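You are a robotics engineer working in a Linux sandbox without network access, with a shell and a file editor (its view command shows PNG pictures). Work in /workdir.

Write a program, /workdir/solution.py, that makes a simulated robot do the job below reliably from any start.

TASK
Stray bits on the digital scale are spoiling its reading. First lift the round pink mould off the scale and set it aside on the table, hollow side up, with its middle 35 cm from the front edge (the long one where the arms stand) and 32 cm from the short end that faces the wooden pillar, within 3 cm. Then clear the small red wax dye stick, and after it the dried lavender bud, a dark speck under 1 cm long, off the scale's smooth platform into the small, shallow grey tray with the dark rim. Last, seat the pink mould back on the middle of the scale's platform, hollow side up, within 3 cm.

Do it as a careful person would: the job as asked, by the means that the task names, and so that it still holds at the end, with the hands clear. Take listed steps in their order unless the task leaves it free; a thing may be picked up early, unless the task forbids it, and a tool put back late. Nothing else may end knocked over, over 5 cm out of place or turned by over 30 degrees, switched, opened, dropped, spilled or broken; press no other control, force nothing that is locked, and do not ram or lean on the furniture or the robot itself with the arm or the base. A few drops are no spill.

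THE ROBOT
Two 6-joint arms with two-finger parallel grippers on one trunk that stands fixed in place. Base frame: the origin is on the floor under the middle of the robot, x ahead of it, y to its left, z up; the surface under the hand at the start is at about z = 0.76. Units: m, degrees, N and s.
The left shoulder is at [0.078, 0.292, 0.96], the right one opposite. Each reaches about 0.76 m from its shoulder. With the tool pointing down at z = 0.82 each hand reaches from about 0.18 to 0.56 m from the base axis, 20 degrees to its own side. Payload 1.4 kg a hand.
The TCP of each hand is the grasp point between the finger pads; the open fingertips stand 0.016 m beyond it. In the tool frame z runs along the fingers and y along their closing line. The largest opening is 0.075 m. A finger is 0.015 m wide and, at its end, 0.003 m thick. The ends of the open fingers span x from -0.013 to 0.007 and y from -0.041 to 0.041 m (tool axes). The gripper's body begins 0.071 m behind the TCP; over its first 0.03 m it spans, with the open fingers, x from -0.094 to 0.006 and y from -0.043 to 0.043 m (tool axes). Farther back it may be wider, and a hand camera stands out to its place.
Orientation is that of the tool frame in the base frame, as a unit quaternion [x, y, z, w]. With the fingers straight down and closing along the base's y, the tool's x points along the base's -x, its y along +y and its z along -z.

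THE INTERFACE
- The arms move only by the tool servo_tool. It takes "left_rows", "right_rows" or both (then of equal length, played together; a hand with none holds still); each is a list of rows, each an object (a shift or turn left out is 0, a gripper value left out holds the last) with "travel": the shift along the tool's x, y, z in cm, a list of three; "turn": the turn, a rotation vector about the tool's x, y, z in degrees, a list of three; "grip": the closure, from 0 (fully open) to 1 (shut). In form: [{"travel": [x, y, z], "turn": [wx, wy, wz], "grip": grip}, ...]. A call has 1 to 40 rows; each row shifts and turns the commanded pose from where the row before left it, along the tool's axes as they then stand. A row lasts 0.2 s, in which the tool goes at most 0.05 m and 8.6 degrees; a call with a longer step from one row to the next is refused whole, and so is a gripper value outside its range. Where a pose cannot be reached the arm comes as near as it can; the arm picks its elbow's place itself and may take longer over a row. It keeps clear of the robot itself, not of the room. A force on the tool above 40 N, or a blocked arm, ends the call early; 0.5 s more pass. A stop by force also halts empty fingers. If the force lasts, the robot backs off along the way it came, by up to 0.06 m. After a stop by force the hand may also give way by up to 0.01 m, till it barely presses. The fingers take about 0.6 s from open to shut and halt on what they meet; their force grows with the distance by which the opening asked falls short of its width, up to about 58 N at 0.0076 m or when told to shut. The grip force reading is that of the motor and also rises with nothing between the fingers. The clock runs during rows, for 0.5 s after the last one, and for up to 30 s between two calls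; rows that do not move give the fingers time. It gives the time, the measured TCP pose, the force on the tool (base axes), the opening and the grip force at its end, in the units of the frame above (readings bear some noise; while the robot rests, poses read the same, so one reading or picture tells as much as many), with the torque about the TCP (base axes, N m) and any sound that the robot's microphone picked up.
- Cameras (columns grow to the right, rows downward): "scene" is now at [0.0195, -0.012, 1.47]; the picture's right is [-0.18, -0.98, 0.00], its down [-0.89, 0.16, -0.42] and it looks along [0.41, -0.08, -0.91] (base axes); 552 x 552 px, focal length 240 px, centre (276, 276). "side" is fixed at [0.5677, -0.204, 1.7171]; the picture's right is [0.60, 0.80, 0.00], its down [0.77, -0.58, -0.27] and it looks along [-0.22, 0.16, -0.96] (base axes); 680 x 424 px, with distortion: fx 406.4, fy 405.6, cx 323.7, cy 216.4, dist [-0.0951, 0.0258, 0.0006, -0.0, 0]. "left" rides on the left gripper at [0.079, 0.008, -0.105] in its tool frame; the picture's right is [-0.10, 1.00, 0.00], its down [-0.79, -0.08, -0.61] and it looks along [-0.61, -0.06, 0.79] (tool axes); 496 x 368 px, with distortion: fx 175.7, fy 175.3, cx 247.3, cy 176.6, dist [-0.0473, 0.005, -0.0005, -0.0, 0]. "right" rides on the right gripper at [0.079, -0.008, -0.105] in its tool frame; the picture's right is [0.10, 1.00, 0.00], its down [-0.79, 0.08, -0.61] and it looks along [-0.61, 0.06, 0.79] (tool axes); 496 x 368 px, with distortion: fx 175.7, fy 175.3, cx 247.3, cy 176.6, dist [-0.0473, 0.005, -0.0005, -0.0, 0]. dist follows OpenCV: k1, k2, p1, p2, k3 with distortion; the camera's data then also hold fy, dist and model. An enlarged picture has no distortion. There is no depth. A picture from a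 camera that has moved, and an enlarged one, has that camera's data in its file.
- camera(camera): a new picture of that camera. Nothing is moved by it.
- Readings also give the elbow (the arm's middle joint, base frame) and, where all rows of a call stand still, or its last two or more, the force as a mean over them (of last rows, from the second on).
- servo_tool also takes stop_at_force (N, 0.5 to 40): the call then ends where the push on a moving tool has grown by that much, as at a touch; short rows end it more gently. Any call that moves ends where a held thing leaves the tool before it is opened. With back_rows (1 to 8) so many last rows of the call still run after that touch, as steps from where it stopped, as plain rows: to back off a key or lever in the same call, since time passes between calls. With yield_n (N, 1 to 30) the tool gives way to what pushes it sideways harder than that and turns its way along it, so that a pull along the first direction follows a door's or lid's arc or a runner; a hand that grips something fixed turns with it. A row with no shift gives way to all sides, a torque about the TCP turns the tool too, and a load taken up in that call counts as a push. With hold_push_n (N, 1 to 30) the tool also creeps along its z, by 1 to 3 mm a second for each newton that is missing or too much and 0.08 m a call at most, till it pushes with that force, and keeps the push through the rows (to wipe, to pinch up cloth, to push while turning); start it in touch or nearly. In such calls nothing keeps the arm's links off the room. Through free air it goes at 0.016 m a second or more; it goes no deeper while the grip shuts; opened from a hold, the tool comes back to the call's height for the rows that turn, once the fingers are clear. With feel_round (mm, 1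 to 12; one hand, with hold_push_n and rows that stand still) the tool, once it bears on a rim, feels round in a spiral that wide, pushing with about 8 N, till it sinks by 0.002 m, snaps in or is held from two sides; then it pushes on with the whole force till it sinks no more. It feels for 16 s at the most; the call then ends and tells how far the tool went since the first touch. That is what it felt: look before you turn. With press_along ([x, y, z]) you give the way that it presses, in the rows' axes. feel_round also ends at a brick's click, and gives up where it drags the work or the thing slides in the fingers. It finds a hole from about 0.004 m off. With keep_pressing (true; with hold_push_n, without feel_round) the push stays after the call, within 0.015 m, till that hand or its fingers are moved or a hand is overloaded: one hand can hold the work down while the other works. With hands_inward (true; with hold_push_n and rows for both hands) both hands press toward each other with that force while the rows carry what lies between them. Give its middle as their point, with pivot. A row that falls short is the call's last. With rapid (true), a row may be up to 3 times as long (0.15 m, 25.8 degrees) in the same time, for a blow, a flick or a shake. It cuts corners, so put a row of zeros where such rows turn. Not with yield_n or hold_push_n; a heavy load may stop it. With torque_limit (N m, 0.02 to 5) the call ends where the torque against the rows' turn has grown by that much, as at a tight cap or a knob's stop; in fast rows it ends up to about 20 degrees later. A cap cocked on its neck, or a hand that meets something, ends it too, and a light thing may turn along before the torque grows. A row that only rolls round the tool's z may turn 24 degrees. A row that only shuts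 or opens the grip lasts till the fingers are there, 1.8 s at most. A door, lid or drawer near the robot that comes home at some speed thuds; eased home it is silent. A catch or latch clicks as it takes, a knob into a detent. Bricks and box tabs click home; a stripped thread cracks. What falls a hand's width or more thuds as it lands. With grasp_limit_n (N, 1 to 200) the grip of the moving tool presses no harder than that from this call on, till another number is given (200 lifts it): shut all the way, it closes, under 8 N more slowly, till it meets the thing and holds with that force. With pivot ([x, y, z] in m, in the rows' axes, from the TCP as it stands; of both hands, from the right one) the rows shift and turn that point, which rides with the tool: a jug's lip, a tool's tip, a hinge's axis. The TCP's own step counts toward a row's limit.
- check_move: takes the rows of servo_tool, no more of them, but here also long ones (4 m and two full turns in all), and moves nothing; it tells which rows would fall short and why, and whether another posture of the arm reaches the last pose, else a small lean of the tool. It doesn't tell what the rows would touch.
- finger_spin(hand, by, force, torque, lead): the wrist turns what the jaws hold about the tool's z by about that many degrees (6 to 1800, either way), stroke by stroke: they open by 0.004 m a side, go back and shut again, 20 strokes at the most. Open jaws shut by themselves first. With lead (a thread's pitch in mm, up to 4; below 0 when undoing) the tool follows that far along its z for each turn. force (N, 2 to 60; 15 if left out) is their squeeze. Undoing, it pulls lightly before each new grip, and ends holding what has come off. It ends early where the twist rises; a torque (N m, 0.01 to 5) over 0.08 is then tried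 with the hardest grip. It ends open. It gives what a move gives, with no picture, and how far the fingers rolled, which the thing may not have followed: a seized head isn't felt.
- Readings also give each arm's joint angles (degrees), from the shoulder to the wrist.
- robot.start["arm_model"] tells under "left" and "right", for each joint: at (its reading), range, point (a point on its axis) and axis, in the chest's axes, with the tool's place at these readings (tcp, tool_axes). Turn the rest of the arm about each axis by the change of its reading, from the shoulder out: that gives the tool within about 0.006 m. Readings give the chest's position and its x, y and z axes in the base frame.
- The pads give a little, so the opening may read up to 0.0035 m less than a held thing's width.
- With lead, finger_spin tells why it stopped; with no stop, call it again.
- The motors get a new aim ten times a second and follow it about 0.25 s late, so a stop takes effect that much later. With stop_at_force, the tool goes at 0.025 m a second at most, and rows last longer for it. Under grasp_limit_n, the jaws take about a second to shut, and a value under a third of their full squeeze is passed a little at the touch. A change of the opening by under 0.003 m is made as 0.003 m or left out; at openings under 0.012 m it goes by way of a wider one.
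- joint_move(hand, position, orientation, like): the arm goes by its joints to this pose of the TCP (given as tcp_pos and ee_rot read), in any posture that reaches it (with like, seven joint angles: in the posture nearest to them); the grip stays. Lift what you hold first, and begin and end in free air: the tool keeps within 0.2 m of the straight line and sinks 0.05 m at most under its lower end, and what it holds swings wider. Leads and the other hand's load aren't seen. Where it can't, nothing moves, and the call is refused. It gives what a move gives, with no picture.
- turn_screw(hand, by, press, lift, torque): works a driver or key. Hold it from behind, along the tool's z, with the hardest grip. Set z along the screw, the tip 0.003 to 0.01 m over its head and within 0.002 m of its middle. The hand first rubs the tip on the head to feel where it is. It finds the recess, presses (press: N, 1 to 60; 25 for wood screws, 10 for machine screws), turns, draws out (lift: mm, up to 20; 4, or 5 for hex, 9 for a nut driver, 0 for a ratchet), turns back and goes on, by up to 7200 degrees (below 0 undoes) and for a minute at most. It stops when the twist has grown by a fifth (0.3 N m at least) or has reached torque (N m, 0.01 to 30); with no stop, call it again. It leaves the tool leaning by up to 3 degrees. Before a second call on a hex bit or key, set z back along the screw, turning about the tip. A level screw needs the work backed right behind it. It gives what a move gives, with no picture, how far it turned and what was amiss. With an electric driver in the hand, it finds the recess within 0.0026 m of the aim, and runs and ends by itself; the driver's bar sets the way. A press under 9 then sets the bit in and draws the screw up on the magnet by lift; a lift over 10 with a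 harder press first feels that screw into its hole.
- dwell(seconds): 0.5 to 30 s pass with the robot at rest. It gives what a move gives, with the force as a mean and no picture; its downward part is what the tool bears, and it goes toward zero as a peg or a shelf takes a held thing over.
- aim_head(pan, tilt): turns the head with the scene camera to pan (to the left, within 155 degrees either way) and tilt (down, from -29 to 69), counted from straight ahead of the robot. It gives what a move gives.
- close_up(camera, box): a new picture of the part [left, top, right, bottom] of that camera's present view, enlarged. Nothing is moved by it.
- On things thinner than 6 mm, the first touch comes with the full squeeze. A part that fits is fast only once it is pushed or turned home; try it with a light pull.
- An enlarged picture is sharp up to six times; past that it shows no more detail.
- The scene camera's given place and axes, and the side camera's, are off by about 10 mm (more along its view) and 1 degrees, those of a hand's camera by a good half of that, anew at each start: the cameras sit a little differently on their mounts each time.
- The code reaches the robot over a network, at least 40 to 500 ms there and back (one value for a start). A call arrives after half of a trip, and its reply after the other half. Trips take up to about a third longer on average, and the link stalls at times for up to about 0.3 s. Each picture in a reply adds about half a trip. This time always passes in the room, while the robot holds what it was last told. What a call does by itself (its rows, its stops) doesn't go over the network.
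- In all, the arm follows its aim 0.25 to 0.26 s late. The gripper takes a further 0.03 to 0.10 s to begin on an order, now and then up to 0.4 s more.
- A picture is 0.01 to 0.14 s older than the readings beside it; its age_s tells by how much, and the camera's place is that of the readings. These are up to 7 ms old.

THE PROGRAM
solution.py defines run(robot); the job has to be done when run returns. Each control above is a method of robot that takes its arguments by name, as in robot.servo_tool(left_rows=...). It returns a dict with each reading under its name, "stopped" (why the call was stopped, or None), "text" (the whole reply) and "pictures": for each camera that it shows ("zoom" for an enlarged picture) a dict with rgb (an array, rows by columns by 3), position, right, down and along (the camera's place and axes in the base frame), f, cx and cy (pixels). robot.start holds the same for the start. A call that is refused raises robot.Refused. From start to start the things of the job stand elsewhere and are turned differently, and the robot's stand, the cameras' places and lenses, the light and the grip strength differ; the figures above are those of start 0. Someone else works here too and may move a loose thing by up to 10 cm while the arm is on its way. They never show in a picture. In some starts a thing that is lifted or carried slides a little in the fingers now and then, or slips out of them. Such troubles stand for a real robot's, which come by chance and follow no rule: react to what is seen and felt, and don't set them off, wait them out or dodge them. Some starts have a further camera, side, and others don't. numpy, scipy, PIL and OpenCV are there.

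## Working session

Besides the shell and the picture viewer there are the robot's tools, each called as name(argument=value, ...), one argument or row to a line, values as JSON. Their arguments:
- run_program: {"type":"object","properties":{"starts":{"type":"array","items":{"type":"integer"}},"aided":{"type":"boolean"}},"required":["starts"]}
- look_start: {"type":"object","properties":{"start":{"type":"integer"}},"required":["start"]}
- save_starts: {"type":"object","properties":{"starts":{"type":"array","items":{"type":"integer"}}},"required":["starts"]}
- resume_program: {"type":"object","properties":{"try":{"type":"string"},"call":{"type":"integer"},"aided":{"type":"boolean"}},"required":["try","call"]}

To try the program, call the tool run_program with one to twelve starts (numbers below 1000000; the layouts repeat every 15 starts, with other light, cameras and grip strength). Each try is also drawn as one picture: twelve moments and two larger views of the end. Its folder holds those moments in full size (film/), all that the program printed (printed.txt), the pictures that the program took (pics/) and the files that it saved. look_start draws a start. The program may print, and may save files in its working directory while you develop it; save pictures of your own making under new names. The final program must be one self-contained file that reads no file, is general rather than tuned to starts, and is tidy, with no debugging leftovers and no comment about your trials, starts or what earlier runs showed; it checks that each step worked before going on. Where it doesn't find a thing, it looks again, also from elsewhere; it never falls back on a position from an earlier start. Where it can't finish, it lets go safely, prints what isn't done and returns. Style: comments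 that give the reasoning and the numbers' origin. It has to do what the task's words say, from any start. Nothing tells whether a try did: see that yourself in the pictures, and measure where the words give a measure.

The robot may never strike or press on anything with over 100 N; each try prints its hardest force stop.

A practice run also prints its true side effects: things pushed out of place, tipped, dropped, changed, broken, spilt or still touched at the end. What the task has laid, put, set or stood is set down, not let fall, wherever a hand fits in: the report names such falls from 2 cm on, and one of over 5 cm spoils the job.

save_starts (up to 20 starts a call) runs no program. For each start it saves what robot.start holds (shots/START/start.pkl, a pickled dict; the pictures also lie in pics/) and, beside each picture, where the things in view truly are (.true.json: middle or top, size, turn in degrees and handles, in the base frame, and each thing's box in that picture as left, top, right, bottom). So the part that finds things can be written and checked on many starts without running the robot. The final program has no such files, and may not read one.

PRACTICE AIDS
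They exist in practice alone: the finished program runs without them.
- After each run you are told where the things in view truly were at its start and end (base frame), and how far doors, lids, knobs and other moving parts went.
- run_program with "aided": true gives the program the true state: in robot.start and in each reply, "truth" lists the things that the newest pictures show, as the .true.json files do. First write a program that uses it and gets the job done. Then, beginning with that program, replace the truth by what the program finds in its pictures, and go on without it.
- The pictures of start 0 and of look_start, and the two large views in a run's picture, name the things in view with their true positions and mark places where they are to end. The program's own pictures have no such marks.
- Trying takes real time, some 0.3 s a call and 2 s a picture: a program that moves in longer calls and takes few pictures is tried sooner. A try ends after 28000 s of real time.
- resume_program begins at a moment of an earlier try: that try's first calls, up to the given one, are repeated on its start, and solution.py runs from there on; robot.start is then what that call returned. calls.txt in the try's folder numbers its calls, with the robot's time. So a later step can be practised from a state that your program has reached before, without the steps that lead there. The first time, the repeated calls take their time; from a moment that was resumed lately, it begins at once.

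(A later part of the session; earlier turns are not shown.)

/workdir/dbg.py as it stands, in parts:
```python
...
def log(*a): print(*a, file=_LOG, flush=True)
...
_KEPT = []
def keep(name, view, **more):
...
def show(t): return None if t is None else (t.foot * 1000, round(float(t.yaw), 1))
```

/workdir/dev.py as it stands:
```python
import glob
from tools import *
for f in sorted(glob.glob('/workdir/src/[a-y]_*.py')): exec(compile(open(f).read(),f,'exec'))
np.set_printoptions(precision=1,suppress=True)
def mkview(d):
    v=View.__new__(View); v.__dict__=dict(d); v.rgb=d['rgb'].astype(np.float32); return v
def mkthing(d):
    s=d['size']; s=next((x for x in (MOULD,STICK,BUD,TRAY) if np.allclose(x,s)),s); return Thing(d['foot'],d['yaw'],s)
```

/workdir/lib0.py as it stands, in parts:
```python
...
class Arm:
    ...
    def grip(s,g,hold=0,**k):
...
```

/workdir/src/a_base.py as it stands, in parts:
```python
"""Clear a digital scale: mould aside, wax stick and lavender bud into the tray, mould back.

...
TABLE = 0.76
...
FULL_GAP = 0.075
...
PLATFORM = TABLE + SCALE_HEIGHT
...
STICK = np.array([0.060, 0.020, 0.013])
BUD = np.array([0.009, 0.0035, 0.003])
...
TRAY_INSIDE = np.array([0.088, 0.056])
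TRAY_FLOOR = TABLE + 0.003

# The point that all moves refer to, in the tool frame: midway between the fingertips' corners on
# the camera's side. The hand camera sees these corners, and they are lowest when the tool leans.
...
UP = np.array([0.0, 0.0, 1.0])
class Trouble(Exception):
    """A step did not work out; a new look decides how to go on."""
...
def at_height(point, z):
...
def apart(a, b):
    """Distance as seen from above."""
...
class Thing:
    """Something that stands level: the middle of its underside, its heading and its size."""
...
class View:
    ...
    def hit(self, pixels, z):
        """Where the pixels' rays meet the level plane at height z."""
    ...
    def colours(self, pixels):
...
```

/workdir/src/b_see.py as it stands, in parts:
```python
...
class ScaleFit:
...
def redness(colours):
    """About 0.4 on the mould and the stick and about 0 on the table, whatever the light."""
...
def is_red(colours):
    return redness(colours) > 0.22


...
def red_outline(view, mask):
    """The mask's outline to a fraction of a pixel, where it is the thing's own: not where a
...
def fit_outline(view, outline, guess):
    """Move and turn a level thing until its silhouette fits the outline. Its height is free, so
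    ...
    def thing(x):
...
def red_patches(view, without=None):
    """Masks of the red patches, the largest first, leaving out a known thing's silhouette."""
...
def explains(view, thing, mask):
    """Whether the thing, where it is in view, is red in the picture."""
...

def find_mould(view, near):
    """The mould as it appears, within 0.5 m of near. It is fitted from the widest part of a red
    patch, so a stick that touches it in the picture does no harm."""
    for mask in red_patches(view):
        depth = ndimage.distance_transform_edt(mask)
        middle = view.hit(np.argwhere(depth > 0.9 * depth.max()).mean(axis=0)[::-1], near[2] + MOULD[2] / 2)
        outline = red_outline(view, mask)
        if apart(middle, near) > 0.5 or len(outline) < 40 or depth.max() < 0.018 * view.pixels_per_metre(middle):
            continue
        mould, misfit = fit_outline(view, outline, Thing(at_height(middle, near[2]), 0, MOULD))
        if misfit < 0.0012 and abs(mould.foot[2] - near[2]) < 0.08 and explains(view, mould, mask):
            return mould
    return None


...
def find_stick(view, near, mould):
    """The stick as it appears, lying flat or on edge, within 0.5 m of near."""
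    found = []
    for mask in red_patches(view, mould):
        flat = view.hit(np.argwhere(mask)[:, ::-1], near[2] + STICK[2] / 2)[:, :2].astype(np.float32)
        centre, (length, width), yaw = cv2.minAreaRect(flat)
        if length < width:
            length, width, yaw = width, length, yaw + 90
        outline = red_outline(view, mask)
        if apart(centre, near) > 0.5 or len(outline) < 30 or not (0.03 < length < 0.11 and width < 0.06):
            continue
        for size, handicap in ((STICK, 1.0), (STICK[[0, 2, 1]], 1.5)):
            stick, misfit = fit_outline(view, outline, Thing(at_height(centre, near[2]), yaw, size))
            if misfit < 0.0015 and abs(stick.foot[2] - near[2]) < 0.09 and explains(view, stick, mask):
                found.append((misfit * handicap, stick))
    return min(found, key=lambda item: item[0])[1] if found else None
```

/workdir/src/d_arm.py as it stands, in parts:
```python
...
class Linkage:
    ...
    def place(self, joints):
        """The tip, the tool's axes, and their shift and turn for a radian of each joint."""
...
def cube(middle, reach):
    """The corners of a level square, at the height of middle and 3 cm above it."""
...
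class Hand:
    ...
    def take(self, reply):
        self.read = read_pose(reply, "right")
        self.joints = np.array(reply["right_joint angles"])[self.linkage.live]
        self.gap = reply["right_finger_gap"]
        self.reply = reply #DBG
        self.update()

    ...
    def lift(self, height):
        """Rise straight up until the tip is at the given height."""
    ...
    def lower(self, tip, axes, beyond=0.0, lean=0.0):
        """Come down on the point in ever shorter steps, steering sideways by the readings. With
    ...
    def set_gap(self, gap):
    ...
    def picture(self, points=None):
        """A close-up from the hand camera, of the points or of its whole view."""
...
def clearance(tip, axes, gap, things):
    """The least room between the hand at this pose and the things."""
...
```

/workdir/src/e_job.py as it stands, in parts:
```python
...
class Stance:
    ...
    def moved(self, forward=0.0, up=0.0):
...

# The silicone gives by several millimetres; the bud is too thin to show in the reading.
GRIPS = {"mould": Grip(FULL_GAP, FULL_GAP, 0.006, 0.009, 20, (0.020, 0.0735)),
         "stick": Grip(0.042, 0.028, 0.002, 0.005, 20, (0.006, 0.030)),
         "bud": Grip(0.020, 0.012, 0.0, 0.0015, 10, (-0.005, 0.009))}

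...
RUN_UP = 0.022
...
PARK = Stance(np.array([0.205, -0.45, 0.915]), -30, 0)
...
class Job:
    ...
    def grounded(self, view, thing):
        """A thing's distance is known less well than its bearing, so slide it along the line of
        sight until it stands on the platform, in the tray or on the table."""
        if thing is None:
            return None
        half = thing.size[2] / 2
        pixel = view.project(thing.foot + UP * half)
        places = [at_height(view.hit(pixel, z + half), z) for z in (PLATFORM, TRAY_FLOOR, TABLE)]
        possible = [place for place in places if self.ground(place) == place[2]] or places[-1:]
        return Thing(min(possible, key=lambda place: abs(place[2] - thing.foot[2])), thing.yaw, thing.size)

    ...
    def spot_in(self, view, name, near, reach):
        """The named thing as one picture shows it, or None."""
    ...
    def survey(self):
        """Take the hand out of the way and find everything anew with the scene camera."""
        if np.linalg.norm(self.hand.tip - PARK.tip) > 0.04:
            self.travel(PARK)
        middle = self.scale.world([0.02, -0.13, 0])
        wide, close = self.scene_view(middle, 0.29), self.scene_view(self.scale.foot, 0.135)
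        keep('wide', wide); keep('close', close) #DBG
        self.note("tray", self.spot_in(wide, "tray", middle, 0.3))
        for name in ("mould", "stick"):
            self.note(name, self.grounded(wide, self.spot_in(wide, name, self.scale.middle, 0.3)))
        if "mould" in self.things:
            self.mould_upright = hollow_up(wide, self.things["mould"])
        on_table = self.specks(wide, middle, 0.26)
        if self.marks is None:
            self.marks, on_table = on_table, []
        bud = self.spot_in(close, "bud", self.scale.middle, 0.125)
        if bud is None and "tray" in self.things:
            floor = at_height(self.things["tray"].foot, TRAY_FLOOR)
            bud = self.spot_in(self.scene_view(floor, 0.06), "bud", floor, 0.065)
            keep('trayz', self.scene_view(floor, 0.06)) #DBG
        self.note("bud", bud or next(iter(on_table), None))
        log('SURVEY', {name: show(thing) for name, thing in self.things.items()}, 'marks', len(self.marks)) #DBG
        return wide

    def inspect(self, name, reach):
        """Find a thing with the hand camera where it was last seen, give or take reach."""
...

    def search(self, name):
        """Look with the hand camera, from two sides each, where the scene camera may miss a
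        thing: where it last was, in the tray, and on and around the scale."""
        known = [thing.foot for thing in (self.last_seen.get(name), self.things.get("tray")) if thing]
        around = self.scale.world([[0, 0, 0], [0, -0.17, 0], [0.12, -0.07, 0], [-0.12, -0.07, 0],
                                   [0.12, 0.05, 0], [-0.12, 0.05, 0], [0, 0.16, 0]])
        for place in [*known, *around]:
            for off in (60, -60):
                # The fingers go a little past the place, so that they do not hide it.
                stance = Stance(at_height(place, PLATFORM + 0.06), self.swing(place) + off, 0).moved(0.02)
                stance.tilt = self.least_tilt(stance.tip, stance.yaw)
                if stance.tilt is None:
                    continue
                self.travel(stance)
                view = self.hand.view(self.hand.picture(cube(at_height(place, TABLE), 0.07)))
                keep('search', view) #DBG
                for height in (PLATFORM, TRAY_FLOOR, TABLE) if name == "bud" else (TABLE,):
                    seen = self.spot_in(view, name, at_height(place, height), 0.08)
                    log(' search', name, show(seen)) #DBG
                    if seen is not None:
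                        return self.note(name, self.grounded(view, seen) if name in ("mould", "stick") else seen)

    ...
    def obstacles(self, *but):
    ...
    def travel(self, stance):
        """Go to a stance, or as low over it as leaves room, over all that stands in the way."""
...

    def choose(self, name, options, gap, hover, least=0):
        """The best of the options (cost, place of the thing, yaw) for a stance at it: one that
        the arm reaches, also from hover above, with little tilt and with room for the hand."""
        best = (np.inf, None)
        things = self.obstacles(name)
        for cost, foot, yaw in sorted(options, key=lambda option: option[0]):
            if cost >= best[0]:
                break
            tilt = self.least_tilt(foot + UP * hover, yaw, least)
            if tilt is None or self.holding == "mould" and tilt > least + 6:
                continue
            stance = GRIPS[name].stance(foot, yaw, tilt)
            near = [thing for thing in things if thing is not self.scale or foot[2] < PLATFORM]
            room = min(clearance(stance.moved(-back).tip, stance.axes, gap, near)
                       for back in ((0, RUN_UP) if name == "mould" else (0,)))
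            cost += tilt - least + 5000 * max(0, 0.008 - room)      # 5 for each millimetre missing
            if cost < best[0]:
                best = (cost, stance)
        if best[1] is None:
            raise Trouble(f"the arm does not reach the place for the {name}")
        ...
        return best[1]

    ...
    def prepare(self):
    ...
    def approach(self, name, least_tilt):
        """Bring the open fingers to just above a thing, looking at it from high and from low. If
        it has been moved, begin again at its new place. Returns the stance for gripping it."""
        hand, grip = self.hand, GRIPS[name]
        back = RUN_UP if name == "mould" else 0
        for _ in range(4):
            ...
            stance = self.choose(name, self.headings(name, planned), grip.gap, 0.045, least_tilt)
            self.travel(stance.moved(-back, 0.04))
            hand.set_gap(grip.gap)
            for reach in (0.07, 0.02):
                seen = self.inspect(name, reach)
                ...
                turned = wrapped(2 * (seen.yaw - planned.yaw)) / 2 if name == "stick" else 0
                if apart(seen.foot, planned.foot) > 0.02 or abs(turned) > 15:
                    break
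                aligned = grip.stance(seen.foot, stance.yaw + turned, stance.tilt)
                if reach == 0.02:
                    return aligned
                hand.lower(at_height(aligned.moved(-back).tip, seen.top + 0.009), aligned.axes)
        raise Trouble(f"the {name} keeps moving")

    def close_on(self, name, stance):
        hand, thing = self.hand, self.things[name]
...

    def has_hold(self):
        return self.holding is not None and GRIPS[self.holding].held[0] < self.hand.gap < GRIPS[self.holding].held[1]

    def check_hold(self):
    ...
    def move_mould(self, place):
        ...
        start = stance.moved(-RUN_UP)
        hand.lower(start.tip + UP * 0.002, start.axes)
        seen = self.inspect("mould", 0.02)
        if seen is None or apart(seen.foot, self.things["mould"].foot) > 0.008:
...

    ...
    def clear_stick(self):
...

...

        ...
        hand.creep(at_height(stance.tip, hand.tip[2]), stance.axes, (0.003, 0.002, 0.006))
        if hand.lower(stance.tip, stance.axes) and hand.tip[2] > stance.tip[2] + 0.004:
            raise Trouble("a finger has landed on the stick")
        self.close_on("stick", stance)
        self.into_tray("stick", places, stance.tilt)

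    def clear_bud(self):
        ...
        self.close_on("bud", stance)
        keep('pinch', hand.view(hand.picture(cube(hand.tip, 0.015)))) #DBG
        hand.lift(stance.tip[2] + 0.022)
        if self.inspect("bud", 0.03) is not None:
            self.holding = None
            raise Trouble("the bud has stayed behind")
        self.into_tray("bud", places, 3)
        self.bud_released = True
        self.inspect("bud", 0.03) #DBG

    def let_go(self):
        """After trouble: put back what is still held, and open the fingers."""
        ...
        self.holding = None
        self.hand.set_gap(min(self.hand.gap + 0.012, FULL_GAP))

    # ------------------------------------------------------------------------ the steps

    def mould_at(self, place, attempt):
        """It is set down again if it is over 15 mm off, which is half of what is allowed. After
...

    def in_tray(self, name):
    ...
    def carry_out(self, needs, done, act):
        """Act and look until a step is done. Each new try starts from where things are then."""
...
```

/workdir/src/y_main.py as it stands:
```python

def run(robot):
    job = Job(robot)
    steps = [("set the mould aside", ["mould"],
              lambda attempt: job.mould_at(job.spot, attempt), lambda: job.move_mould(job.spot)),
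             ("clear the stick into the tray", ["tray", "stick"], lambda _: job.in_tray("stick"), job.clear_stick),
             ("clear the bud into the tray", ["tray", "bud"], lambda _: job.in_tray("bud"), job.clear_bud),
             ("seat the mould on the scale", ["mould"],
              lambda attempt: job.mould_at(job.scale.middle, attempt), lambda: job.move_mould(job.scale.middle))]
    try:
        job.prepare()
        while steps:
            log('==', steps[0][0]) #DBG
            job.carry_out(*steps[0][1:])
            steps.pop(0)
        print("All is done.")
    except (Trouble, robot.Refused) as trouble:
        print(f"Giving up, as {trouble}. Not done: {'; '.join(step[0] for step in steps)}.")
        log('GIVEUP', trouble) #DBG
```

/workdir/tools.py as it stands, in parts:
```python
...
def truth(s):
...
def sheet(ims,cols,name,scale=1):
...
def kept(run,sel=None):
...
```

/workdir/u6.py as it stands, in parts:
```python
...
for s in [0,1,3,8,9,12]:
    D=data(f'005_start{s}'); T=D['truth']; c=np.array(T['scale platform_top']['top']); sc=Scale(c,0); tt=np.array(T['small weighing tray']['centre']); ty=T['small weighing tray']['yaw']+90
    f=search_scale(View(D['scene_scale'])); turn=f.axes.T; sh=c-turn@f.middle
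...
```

View /workdir/v/a.png

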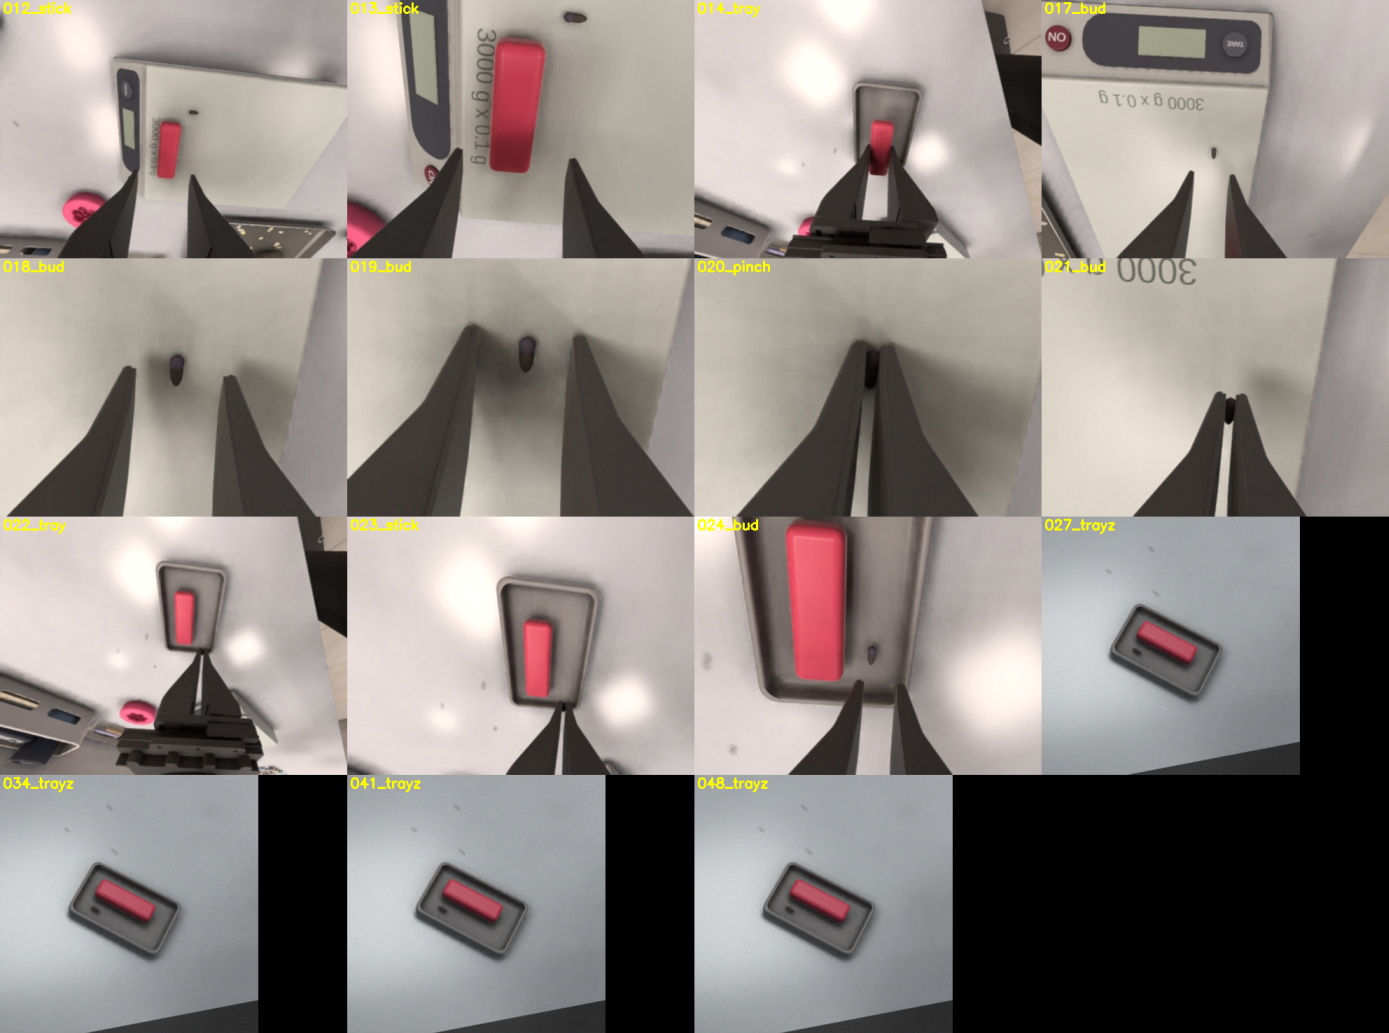

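```bash
cd /workdir && python - <<'E'
from dev import *
print(truth(0)['digital scale'])
for s in range(15):
    t=truth(s)
    print(s,t['digital scale'][0],[ (x) for x in t.get('small weighing tray',[])][:1])
ims=[]
for run,sel in (('012_start9',['stick']),('012_start4',['012_stick','013_stick']),('012_start5',['007_mould','008_mould'])):
    for n,d,m in kept(run,sel):
        i=d['rgb'].copy(); cv2.putText(i,run[4:]+n,(4,18),0,0.65,(255,255,0),2); ims.append(i)
sheet(ims,3,'v/a.png',0.8)
E
```

```text
[{'name': 'digital scale', 'centre': [0.4, 0.102, 0.78], 'size': [0.146, 0.227, 0.041], 'yaw': 0.0, 'tilt': 0, 'foot_top_z': [0.76, 0.801]}]
0 {'name': 'digital scale', 'centre': [0.4, 0.102, 0.78], 'size': [0.146, 0.227, 0.041], 'yaw': 0.0, 'tilt': 0, 'foot_top_z': [0.76, 0.801]} [{'name': 'small weighing tray', 'centre': [0.415, -0.13, 0.766], 'size': [0.066, 0.098, 0.012], 'yaw': -131.0, 'tilt': 0, 'foot_top_z': [0.76, 0.771]}]
1 {'name': 'digital scale', 'centre': [0.35, 0.052, 0.78], 'size': [0.146, 0.227, 0.041], 'yaw': 0.0, 'tilt': 0, 'foot_top_z': [0.76, 0.801]} [{'name': 'small weighing tray', 'centre': [0.258, -0.11, 0.766], 'size': [0.066, 0.098, 0.012], 'yaw': -86.0, 'tilt': 0, 'foot_top_z': [0.76, 0.771]}]
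2 {'name': 'digital scale', 'centre': [0.4, 0.102, 0.78], 'size': [0.146, 0.227, 0.041], 'yaw': 0.0, 'tilt': 0, 'foot_top_z': [0.76, 0.801]} [{'name': 'small weighing tray', 'centre': [0.483, -0.177, 0.766], 'size': [0.066, 0.098, 0.012], 'yaw': -145.0, 'tilt': 0, 'foot_top_z': [0.76, 0.771]}]
3 {'name': 'digital scale', 'centre': [0.35, 0.102, 0.78], 'size': [0.146, 0.227, 0.041], 'yaw': 0.0, 'tilt': 0, 'foot_top_z': [0.76, 0.801]} [{'name': 'small weighing tray', 'centre': [0.456, -0.185, 0.766], 'size': [0.066, 0.098, 0.012], 'yaw': -153.0, 'tilt': 0, 'foot_top_z': [0.76, 0.771]}]
4 {'name': 'digital scale', 'centre': [0.4, 0.002, 0.78], 'size': [0.146, 0.227, 0.041], 'yaw': 0.0, 'tilt': 0, 'foot_top_z': [0.76, 0.801]} [{'name': 'small weighing tray', 'centre': [0.299, -0.262, 0.766], 'size': [0.066, 0.098, 0.012], 'yaw': 137.0, 'tilt': 0, 'foot_top_z': [0.76, 0.771]}]
5 {'name': 'digital scale', 'centre': [0.4, 0.052, 0.78], 'size': [0.146, 0.227, 0.041], 'yaw': 0.0, 'tilt': 0, 'foot_top_z': [0.76, 0.801]} [{'name': 'small weighing tray', 'centre': [0.309, -0.225, 0.766], 'size': [0.066, 0.098, 0.012], 'yaw': 80.0, 'tilt': 0, 'foot_top_z': [0.76, 0.771]}]
6 {'name': 'digital scale', 'centre': [0.35, 0.102, 0.78], 'size': [0.146, 0.227, 0.041], 'yaw': 0.0, 'tilt': 0, 'foot_top_z': [0.76, 0.801]} [{'name': 'small weighing tray', 'centre': [0.381, -0.177, 0.766], 'size': [0.066, 0.098, 0.012], 'yaw': -140.0, 'tilt': 0, 'foot_top_z': [0.76, 0.771]}]
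7 {'name': 'digital scale', 'centre': [0.4, 0.053, 0.78], 'size': [0.146, 0.227, 0.041], 'yaw': 0.0, 'tilt': 0, 'foot_top_z': [0.76, 0.801]} [{'name': 'small weighing tray', 'centre': [0.453, -0.275, 0.766], 'size': [0.066, 0.098, 0.012], 'yaw': 78.0, 'tilt': 0, 'foot_top_z': [0.76, 0.771]}]
8 {'name': 'digital scale', 'centre': [0.45, 0.002, 0.78], 'size': [0.146, 0.227, 0.041], 'yaw': 0.0, 'tilt': 0, 'foot_top_z': [0.76, 0.801]} [{'name': 'small weighing tray', 'centre': [0.475, -0.217, 0.766], 'size': [0.066, 0.098, 0.012], 'yaw': 143.0, 'tilt': 0, 'foot_top_z': [0.76, 0.771]}]
9 {'name': 'digital scale', 'centre': [0.45, 0.052, 0.78], 'size': [0.146, 0.227, 0.041], 'yaw': 0.0, 'tilt': 0, 'foot_top_z': [0.76, 0.801]} [{'name': 'small weighing tray', 'centre': [0.459, -0.277, 0.766], 'size': [0.066, 0.098, 0.012], 'yaw': -100.0, 'tilt': 0, 'foot_top_z': [0.76, 0.771]}]
10 {'name': 'digital scale', 'centre': [0.4, 0.052, 0.78], 'size': [0.146, 0.227, 0.041], 'yaw': 0.0, 'tilt': 0, 'foot_top_z': [0.76, 0.801]} [{'name': 'small weighing tray', 'centre': [0.442, -0.253, 0.766], 'size': [0.066, 0.098, 0.012], 'yaw': -63.0, 'tilt': 0, 'foot_top_z': [0.76, 0.771]}]
11 {'name': 'digital scale', 'centre': [0.4, 0.052, 0.78], 'size': [0.146, 0.227, 0.041], 'yaw': 0.0, 'tilt': 0, 'foot_top_z': [0.76, 0.801]} [{'name': 'small weighing tray', 'centre': [0.26, -0.143, 0.766], 'size': [0.066, 0.098, 0.012], 'yaw': 51.0, 'tilt': 0, 'foot_top_z': [0.76, 0.771]}]
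12 {'name': 'digital scale', 'centre': [0.4, 0.002, 0.78], 'size': [0.146, 0.227, 0.041], 'yaw': 0.0, 'tilt': 0, 'foot_top_z': [0.76, 0.801]} [{'name': 'small weighing tray', 'centre': [0.379, -0.19, 0.766], 'size': [0.066, 0.098, 0.012], 'yaw': -20.0, 'tilt': 0, 'foot_top_z': [0.76, 0.771]}]
13 {'name': 'digital scale', 'centre': [0.4, 0.052, 0.78], 'size': [0.146, 0.227, 0.041], 'yaw': 0.0, 'tilt': 0, 'foot_top_z': [0.76, 0.801]} [{'name': 'small weighing tray', 'centre': [0.43, -0.27, 0.766], 'size': [0.066, 0.098, 0.012], 'yaw': -118.0, 'tilt': 0, 'foot_top_z': [0.76, 0.771]}]
14 {'name': 'digital scale', 'centre': [0.4, 0.052, 0.78], 'size': [0.146, 0.227, 0.041], 'yaw': 0.0, 'tilt': 0, 'foot_top_z': [0.76, 0.801]} [{'name': 'small weighing tray', 'centre': [0.38, -0.216, 0.766], 'size': [0.066, 0.098, 0.012], 'yaw': -122.0, 'tilt': 0, 'foot_top_z': [0.76, 0.771]}]
```

View /workdir/v/a.png

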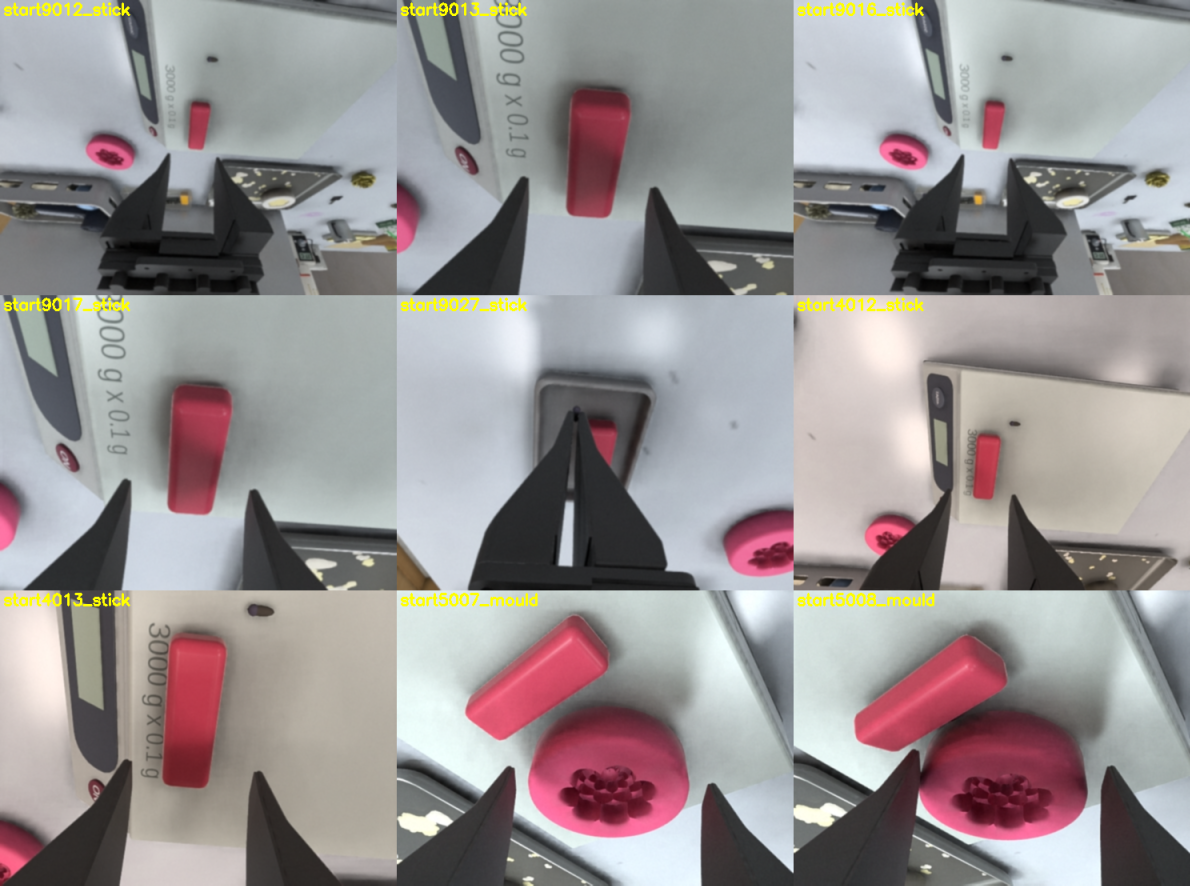

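```bash
cd /workdir && cat > w2.py <<'E'
from dev import *
for run,sel in (('012_start9',['013_stick','027_stick']),('012_start4',['012_stick']),('012_start5',['008_mould','009_mould'])):
    for n,d,m in kept(run,sel):
        view=mkview(d); near=m['known']['foot']
        for dz in (0,0.0012):
          view.position=view.position+UP*dz
          mould=find_mould(view,near); print(run,n,'mould',mould and mould.foot*1000)
          for mask in red_patches(view, mould):
            flat = view.hit(np.argwhere(mask)[:, ::-1], near[2] + STICK[2] / 2)[:, :2].astype(np.float32)
            centre, (length, width), yaw = cv2.minAreaRect(flat)
            if length < width: length, width, yaw = width, length, yaw + 90
            outline = red_outline(view, mask)
            print('  patch',mask.sum(),len(outline),round(length,3),round(width,3))
            if len(outline) < 30 or not (0.03 < length < 0.11 and width < 0.06): continue
            for size in (STICK,STICK[[0,2,1]]):
                stick, misfit = fit_outline(view, outline, Thing(at_height(centre, near[2]), yaw, size))
                print('     ',stick.foot*1000,round(stick.yaw),'misfit %.2f'%(misfit*1000),explains(view,stick,mask))
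E
python w2.py
```

```text
012_start9 013_stick mould None
  patch 10090 188 0.068 0.02
      [466.   -6.4 800.6] 179 misfit 0.11 True
      [415.6  -7.7 830.5] 179 misfit 0.08 False
  patch 1678 83 0.06 0.009
      [413.6 -50.3 884.5] 156 misfit 0.11 True
      [415.  -47.1 884.5] 156 misfit 0.11 True
  patch 200 50 0.014 0.003
012_start9 013_stick mould None
  patch 10090 188 0.069 0.02
      [466.   -6.4 801.8] 179 misfit 0.12 True
      [415.6  -7.7 831.7] 179 misfit 0.09 False
  patch 1678 83 0.061 0.009
      [413.6 -50.3 885.7] 156 misfit 0.12 True
      [415.  -47.1 885.7] 156 misfit 0.12 True
  patch 200 50 0.014 0.003
012_start9 027_stick mould [ 568.8 -150.   750.2]
  patch 1288 54 0.037 0.014
      [ 450.7 -296.7  768.3] -9 misfit 0.03 True
      [ 450.4 -293.5  762.8] -9 misfit 0.03 True
012_start9 027_stick mould [ 568.8 -150.   751.4]
  patch 1288 54 0.037 0.015
      [ 450.9 -296.7  769.2] -9 misfit 0.03 True
      [ 451.3 -293.4  762.8] -9 misfit 0.04 True
012_start4 012_stick mould None
  patch 2219 197 0.062 0.02
      [403.  -61.  798.8] 1 misfit 0.11 True
      [387.9 -64.2 850.3] 1 misfit 0.09 True
  patch 1992 98 0.075 0.036
      [ 484.1 -166.4  804.7] 134 misfit 2.67 True
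      [ 425.1 -135.7  873.8] 133 misfit 2.74 False
012_start4 012_stick mould None
  patch 2219 197 0.062 0.02
      [403. -61. 800.] 1 misfit 0.12 True
      [387.9 -64.2 851.5] 1 misfit 0.09 True
  patch 1992 98 0.076 0.036
      [ 484.1 -166.4  805.9] 134 misfit 2.70 True
      [ 425.1 -135.7  875. ] 133 misfit 2.76 False
012_start5 008_mould mould [405.4 101.3 800.3]
  patch 14042 189 0.071 0.023
      [399.9  48.  803.4] 1 misfit 0.43 True
      [392.3  42.1 808.8] 1 misfit 0.12 True
  patch 176 0 0.017 0.004
  patch 166 21 0.01 0.004
012_start5 008_mould mould [405.4 101.3 801.5]
  patch 14042 189 0.072 0.024
      [399.9  48.  804.6] 1 misfit 0.44 True
      [392.3  42.1 810. ] 1 misfit 0.12 True
  patch 176 0 0.017 0.004
  patch 166 21 0.01 0.004
012_start5 009_mould mould [403.8 100.4 801.7]
  patch 14562 202 0.064 0.021
      [398.   40.9 801. ] 179 misfit 0.12 True
      [392.4  35.4 813.6] 179 misfit 0.12 True
012_start5 009_mould mould [403.8 100.5 802.8]
  patch 14562 202 0.065 0.022
      [398.   40.9 802.2] 179 misfit 0.12 True
      [392.4  35.4 814.8] 179 misfit 0.12 True
```

```bash
cd /workdir && python - <<'E'
from dev import *
ims=[]
for run in ('012_start2','012_start3','012_start4','012_start5','012_start8','012_start9'):
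    n,d,m=kept(run,['wide'])[0]
    v=mkview(d); i=d['rgb'].copy(); 
    red=is_red(v.rgb); lab,c=ndimage.label(ndimage.binary_opening(red,iterations=1))
    for k in range(1,c+1):
        mk=lab==k
        if mk.sum()>25: print(run,mk.sum(),np.argwhere(mk).mean(0)[::-1].round(),np.median(v.rgb[mk],0))
    ims.append(i)
sheet(ims[:3],3,'v/a.png',0.8)
E
```

```text
012_start2 705 [168. 229.] [223.  90. 111.]
012_start2 2986 [ 88. 257.] [210.  89. 120.]
012_start3 716 [171. 228.] [233.  98. 120.]
012_start3 3027 [ 92. 258.] [211.  89. 122.]
012_start4 652 [165. 234.] [223.  96. 118.]
012_start4 2788 [ 90. 262.] [216.  98. 133.]
012_start5 688 [163. 230.] [211.  92. 120.]
012_start5 2963 [ 85. 257.] [202.  94. 133.]
012_start8 661 [166. 232.] [220.  90. 112.]
012_start8 2846 [ 90. 259.] [211.  93. 128.]
012_start9 674 [163. 231.] [233.  98. 126.]
012_start9 2873 [ 85. 258.] [220. 100. 140.]
```

View /workdir/v/a.png

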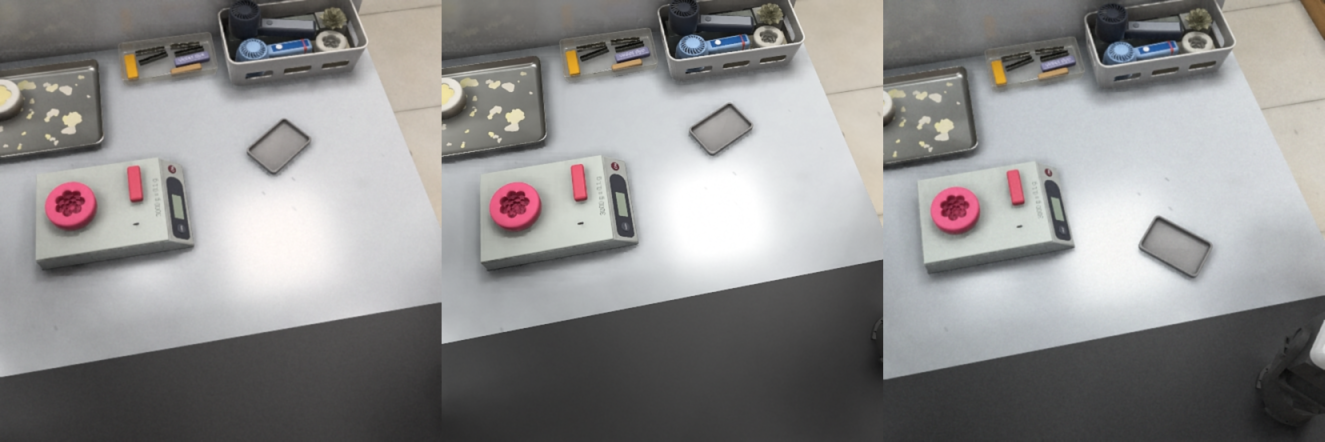

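```bash
cd /workdir && cp -r src src_v1 && python - <<'E'
import re
def sub(f,a,b,n=1):
    s=open(f).read(); assert s.count(a)==n,(f,a,s.count(a)); open(f,'w').write(s.replace(a,b))
A,B,C,D,J,M=['src/'+x for x in ('a_base.py','b_see.py','c_see2.py','d_arm.py','e_job.py','y_main.py')]
sub(A,'''TRAY_FLOOR = TABLE + 0.003
''','''TRAY_FLOOR = TABLE + 0.003
LEVELS = (PLATFORM, TRAY_FLOOR, TABLE)      # where things can lie
''')
sub(B,'''    return redness(colours) > 0.22
''','''    """Both have more blue than green in them, unlike the orange things on the table."""
    return (redness(colours) > 0.22) & (colours[..., 2] > colours[..., 1] - 20)
''')
sub(B,'''def find_mould(view, near):''','''def off_level(thing):
    """How far its apparent size puts it above or below anything that it could lie on."""
    return min(abs(thing.foot[2] - level) for level in LEVELS)


def find_mould(view, near):''')
sub(B,'abs(mould.foot[2] - near[2]) < 0.08 and','off_level(mould) < 0.03 and')
sub(B,'''        for size, handicap in ((STICK, 1.0), (STICK[[0, 2, 1]], 1.5)):
            stick, misfit = fit_outline(view, outline, Thing(at_height(centre, near[2]), yaw, size))
            if misfit < 0.0015 and abs(stick.foot[2] - near[2]) < 0.09 and explains(view, stick, mask):
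                found.append((misfit * handicap, stick))
''','''        # On edge and nearer, it has much the same outline as flat, so the height decides.
        for size, handicap in ((STICK, 0), (STICK[[0, 2, 1]], 0.0002)):
            stick, misfit = fit_outline(view, outline, Thing(at_height(centre, near[2]), yaw, size))
            if misfit < 0.0015 and off_level(stick) < 0.03 and explains(view, stick, mask):
                found.append((misfit + handicap + 0.03 * off_level(stick) + 0.002 * apart(stick.foot, near), stick))
''')
sub(J,'for z in (PLATFORM, TRAY_FLOOR, TABLE)]','for z in LEVELS]')
sub(J,'for height in (PLATFORM, TRAY_FLOOR, TABLE) if name','for height in LEVELS if name')
# neighbours
sub(J,'''    def search(self, name):''','''    def watch_neighbours(self, name):
        """The stick or the bud may have been moved into the fingers' way."""
        middle = self.things[name].foot
        others = [other for other in ("stick", "bud") if other != name and other in self.things
                  and self.things[other].foot[2] == middle[2]]
        if name != "bud" and others:
            view = self.hand.view(self.hand.picture(cube(middle, 0.1)))
            keep('around', view) #DBG
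            for other in others:
                seen = self.grounded(view, self.spot_in(view, other, middle, 0.12))
                log('  neighbour', other, show(seen), 'was', show(self.things[other])) #DBG
                self.things[other] = seen or self.things[other]

    def search(self, name):''')
sub(J,'''    def choose(self, name, options, gap, hover, least=0):''','''    def room(self, name, stance, gap):
        """The least room that the hand has beside other things when it is at the named one."""
        things = [thing for thing in self.obstacles(name) if thing is not self.scale or stance.tip[2] < PLATFORM]
        return min(clearance(stance.moved(-back).tip, stance.axes, gap, things)
                   for back in ((0, RUN_UP / 2, RUN_UP) if name == "mould" else (0,)))

    def choose(self, name, options, gap, hover, least=0):''')
sub(J,'''        things = self.obstacles(name)
        for cost''','''        for cost''')
sub(J,'''            near = [thing for thing in things if thing is not self.scale or foot[2] < PLATFORM]
            room = min(clearance(stance.moved(-back).tip, stance.axes, gap, near)
                       for back in ((0, RUN_UP) if name == "mould" else (0,)))
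            cost += tilt - least + 5000 * max(0, 0.008 - room)      # 5 for each millimetre missing
''','''            # 5 for each millimetre that the room falls short of 8, and 20 more for each below 3.
            missing = np.maximum(0, np.array([0.008, 0.003]) - self.room(name, stance, gap))
            cost += tilt - least + missing @ [5000, 20000]
''')
sub(J,'''            self.travel(stance.moved(-back, 0.04))
            hand.set_gap(grip.gap)
''','''            room = self.room(name, stance, grip.gap)
            self.travel(stance.moved(-back, 0.04))
            hand.set_gap(grip.gap)
''')
sub(J,'''                if apart(seen.foot, planned.foot) > 0.02 or abs(turned) > 15:
                    break
                aligned = grip.stance(seen.foot, stance.yaw + turned, stance.tilt)
''','''                aligned = grip.stance(seen.foot, stance.yaw + turned, stance.tilt)
                self.watch_neighbours(name)
                crowded = self.room(name, aligned, grip.gap) < min(0.005, room - 0.003)
                if apart(seen.foot, planned.foot) > 0.02 or abs(turned) > 15 or crowded:
                    break
''')
sub(J,'''it has been moved, begin again at its new place.''','''it or a neighbour has been moved, plan anew.''')
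sub(J,'''        hand.lower(start.tip + UP * 0.002, start.axes)
''','''        self.sink(start.moved(up=0.002))
''')
sub(J,'''        if hand.lower(stance.tip, stance.axes) and hand.tip[2] > stance.tip[2] + 0.004:
            raise Trouble("a finger has landed on the stick")
''','''        # The fingers pass over the bud if it lies where they shut.
        bud = self.things.get("bud")
        if bud and min(clearance(stance.tip, stance.axes, gap, [bud]) for gap in (0.02, 0.03, 0.04)) < 0.004:
            stance = stance.moved(up=BUD[2])
        self.sink(stance)
''')
sub(J,'''    def close_on(self, name, stance):''','''    def sink(self, stance):
        """Bring the open fingers down beside a thing."""
        if self.hand.lower(stance.tip, stance.axes) and self.hand.tip[2] > stance.tip[2] + 0.003:
            raise Trouble("a finger has landed on something")

    def close_on(self, name, stance):''')
sub(J,'''        return self.holding is not None and GRIPS[self.holding].held[0] < self.hand.gap < GRIPS[self.holding].held[1]
''','''        """Fingers that have lost their load press with no force until they have shut."""
        if self.holding is None:
            return False
        low, high = GRIPS[self.holding].held
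        return low < self.hand.gap < high and self.hand.force > 2
''')
sub(D,'''        self.gap = reply["right_finger_gap"]
''','''        self.gap, self.force = reply["right_finger_gap"], reply["right_finger_force"]
''')
sub(J,'''        self.hand.set_gap(min(self.hand.gap + 0.012, FULL_GAP))
''','''        self.hand.set_gap(min(self.hand.gap + 0.012, FULL_GAP))
        self.hand.lift(min(self.hand.tip[2] + 0.035, PLATFORM + 0.06))
''')
E
grep -n "gap [0-9.]* [0-9.]* $" runs/012_start5/log.txt | awk '{print $(NF-1), $NF}' | sort -n | awk '$1<8' | uniq -c | head -40; grep -n "gap [0-9.]* [0-9.]* $" runs/012_start5/log.txt | awk '{print $(NF-1), $NF}' | sort -n | awk '$1>15 && $1<22' | uniq -c | head -20
```

```text
      1 2.2 26.2
      1 2.2 26.4
      2 2.2 26.5
      1 2.2 26.6
      2 2.2 26.7
      3 2.2 26.8
      1 2.2 26.9
      1 2.2 27.0
      2 2.2 27.1
      2 19.4 16.0
      1 19.4 16.2
      1 19.4 16.4
      4 19.4 16.5
      2 19.4 16.6
      2 19.4 16.7
      1 19.4 16.9
      2 19.4 17.0
      6 20.0 0.0
      5 20.0 0.1
      1 20.0 0.2
```

```bash
cd /workdir && for r in runs/011_start1 runs/012_start*; do echo $r $(grep -o "gap [0-9.]* [0-9.]*" $r/log.txt | awk '$2<8 {print $2"/"int($3)}' | uniq -c | awk '{print $1"x"$2}' | head -12); done; for r in runs/012_start*; do echo $r $(grep -o "gap [0-9.]* [0-9.]*" $r/log.txt | awk '$2>55 && $3>3 {print $2"/"int($3)}' | uniq | head -9); done
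```

```text
runs/011_start1 9x2.2/13 1x2.2/12 1x2.2/13 1x2.2/14 1x2.2/13
runs/012_start2 1x2.4/20 1x2.2/19 1x2.2/20 1x2.2/19 1x2.2/20 1x2.2/19 1x2.2/20 1x2.2/19 8x2.2/20
runs/012_start3 1x1.9/58 2x2.4/14 3x2.4/10 1x2.4/9 7x2.4/10
runs/012_start4 1x2.6/6 4x2.6/7 1x2.6/8 2x2.6/7 1x2.6/8 4x2.6/7 1x0.0/27 1x0.0/22 1x0.0/23
runs/012_start5 2x2.2/26 1x2.2/27 1x2.2/26 1x2.2/27 8x2.2/26 1x2.2/27
runs/012_start8 3x2.3/12 2x2.3/13 3x2.3/12 2x2.3/13 1x2.3/12 1x2.3/13 1x2.3/12
runs/012_start9 2x2.4/19 1x2.4/18 3x2.4/19 2x2.4/18 8x2.4/19
runs/012_start2 67.5/17 66.7/18 66.7/17 71.3/21 71.8/23 71.8/22 71.8/23 71.8/22 71.8/23
runs/012_start3 67.8/16 67.2/16 71.6/25 72.1/20 72.1/19 72.1/20 72.1/16 72.1/15 72.1/16
runs/012_start4 65.1/17 65.1/16 65.1/17 67.7/30 69.9/23 69.9/22 69.9/23 70.3/20 69.9/21
runs/012_start5 67.6/14 66.4/16 65.4/16 67.0/25 70.0/24 70.1/24 70.1/23 70.1/24 70.3/16
runs/012_start8 66.9/14 66.1/16 65.7/16 65.4/18 65.4/19 65.7/21 70.3/23 70.3/22 70.3/23
runs/012_start9 66.2/18 65.6/17 65.6/16 66.7/23 70.2/23 70.5/23 70.2/18 70.2/19 70.2/18
```

```bash
cd /workdir && cat > ed.py <<'E'
A,B,C,D,J,M=['/workdir/src/'+x for x in ('a_base.py','b_see.py','c_see2.py','d_arm.py','e_job.py','y_main.py')]
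def sub(f,a,b,n=1):
    s=open(f).read(); assert s.count(a)==n,(f,a,s.count(a)); open(f,'w').write(s.replace(a,b))
E
python - <<'E'
from ed import *
sub(J,'''# The silicone gives by several millimetres; the bud is too thin to show in the reading.''','''# The silicone gives by several millimetres; the bud reads about 2 mm and empty fingers 0.''')
sub(J,'(-0.005, 0.009)','(0.0008, 0.010)')
sub(J,'''        keep('pinch', hand.view(hand.picture(cube(hand.tip, 0.015)))) #DBG
        hand.lift(stance.tip[2] + 0.022)
        if self.inspect("bud", 0.03) is not None:
            self.holding = None
            raise Trouble("the bud has stayed behind")
''','')
sub(J,'''        self.inspect("bud", 0.03) #DBG
''','')
open(M,'w').write('''

def run(robot):
    job = Job(robot)
    # Each step: its name, the things that it needs in sight, when it is done, and how to do it.
    steps = [("set the mould aside", ["mould"],
              lambda attempt: job.mould_at(job.spot, attempt), lambda: job.move_mould(job.spot)),
             ("clear the stick into the tray", ["tray", "stick"], lambda _: job.in_tray("stick"), job.clear_stick),
             ("clear the bud into the tray", ["tray", "bud"], lambda _: job.in_tray("bud"), job.clear_bud),
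             ("seat the mould on the scale", ["mould"],
              lambda attempt: job.mould_at(job.scale.middle, attempt), lambda: job.move_mould(job.scale.middle)),
             ("see that stick and bud have stayed in the tray", ["tray", "stick", "bud"],
              lambda _: job.in_tray("stick") and job.in_tray("bud"),
              lambda: job.clear_bud() if job.in_tray("stick") else job.clear_stick())]
    try:
        job.prepare()
        while steps:
            log('==', steps[0][0]) #DBG
            job.carry_out(*steps[0][1:])
            steps.pop(0)
        print("All is done.")
    except (Trouble, robot.Refused) as trouble:
        print(f"Giving up, as {trouble}. Not done: {'; '.join(step[0] for step in steps)}.")
        log('GIVEUP', trouble) #DBG
    job.withdraw()
''')
sub(J,'''    # ------------------------------------------------------------------------ the steps
''','''    def park(self):
        if np.linalg.norm(self.hand.tip - PARK.tip) > 0.04:
            self.travel(PARK)

    def withdraw(self):
        """Leave the hand empty and clear of everything."""
        try:
            if self.holding:
                self.let_go()
            if self.scale:
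                self.park()
        except (Trouble, self.robot.Refused) as trouble:
            print(f"The hand is not parked, as {trouble}.")

    # ------------------------------------------------------------------------ the steps
''')
sub(J,'''        if np.linalg.norm(self.hand.tip - PARK.tip) > 0.04:
            self.travel(PARK)
        middle''','''        self.park()
        middle''')
E
cat > build.py <<'E'
import glob,sys,re
mode=sys.argv[1]; extra=sys.argv[2:] 
files=sorted(glob.glob('/workdir/src/[a-y]_*.py'))
s=''.join(open(f).read() for f in files)
if mode=='final': s=''.join(l for l in s.splitlines(True) if '#DBG' not in l).rstrip('\n')+'\n'
else: s+=open('/workdir/dbg.py').read()
for e in extra: s+=open(e).read() if e.endswith('.py') else '\n'+e+'\n'
compile(s,'solution.py','exec'); open('/workdir/solution.py','w').write(s); print(len(s.splitlines()),'lines')
E
cat > drop.py <<'E'

# ---- practice harness: open the fingers in mid-carry
import os
_rng = np.random.default_rng(int.from_bytes(os.urandom(4), 'little'))
DROPS = {}
_travel = Job.travel
def _travel2(self, stance):
    name = self.holding
    todo = DROPS.get(name)
    if todo and apart(self.hand.tip, stance.tip) > 0.07:
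        share = todo.pop(0)
        if share is not None:
            share = _rng.uniform(*share)
            play = self.hand.play
            def play2(rows, **o):
                if len(rows) >= 5 and apart(self.hand.aim[0], self.hand.read[0]) > 0.05:
                    k = int(share * len(rows)); rows[k]['grip'] = float(max(0, 1 - (self.hand.gap + 0.014) / FULL_GAP))
                    log('DROP', name, 'row', k, 'of', len(rows)); print('DROP', name, k, len(rows))
                    del self.hand.play
                    play(rows[:k + 3], **o); self.hand.aim = self.hand.read
                    self.holding = None
                    raise Trouble('dropped on purpose')
                return play(rows, **o)
            self.hand.play = play2
    return _travel(self, stance)
Job.travel = _travel2
E
python build.py dev drop.py "DROPS['mould']=[(0.2,0.65),(0.1,0.5),None,(0.25,0.6),(0.1,0.5)]"
```

```text
1606 lines
```

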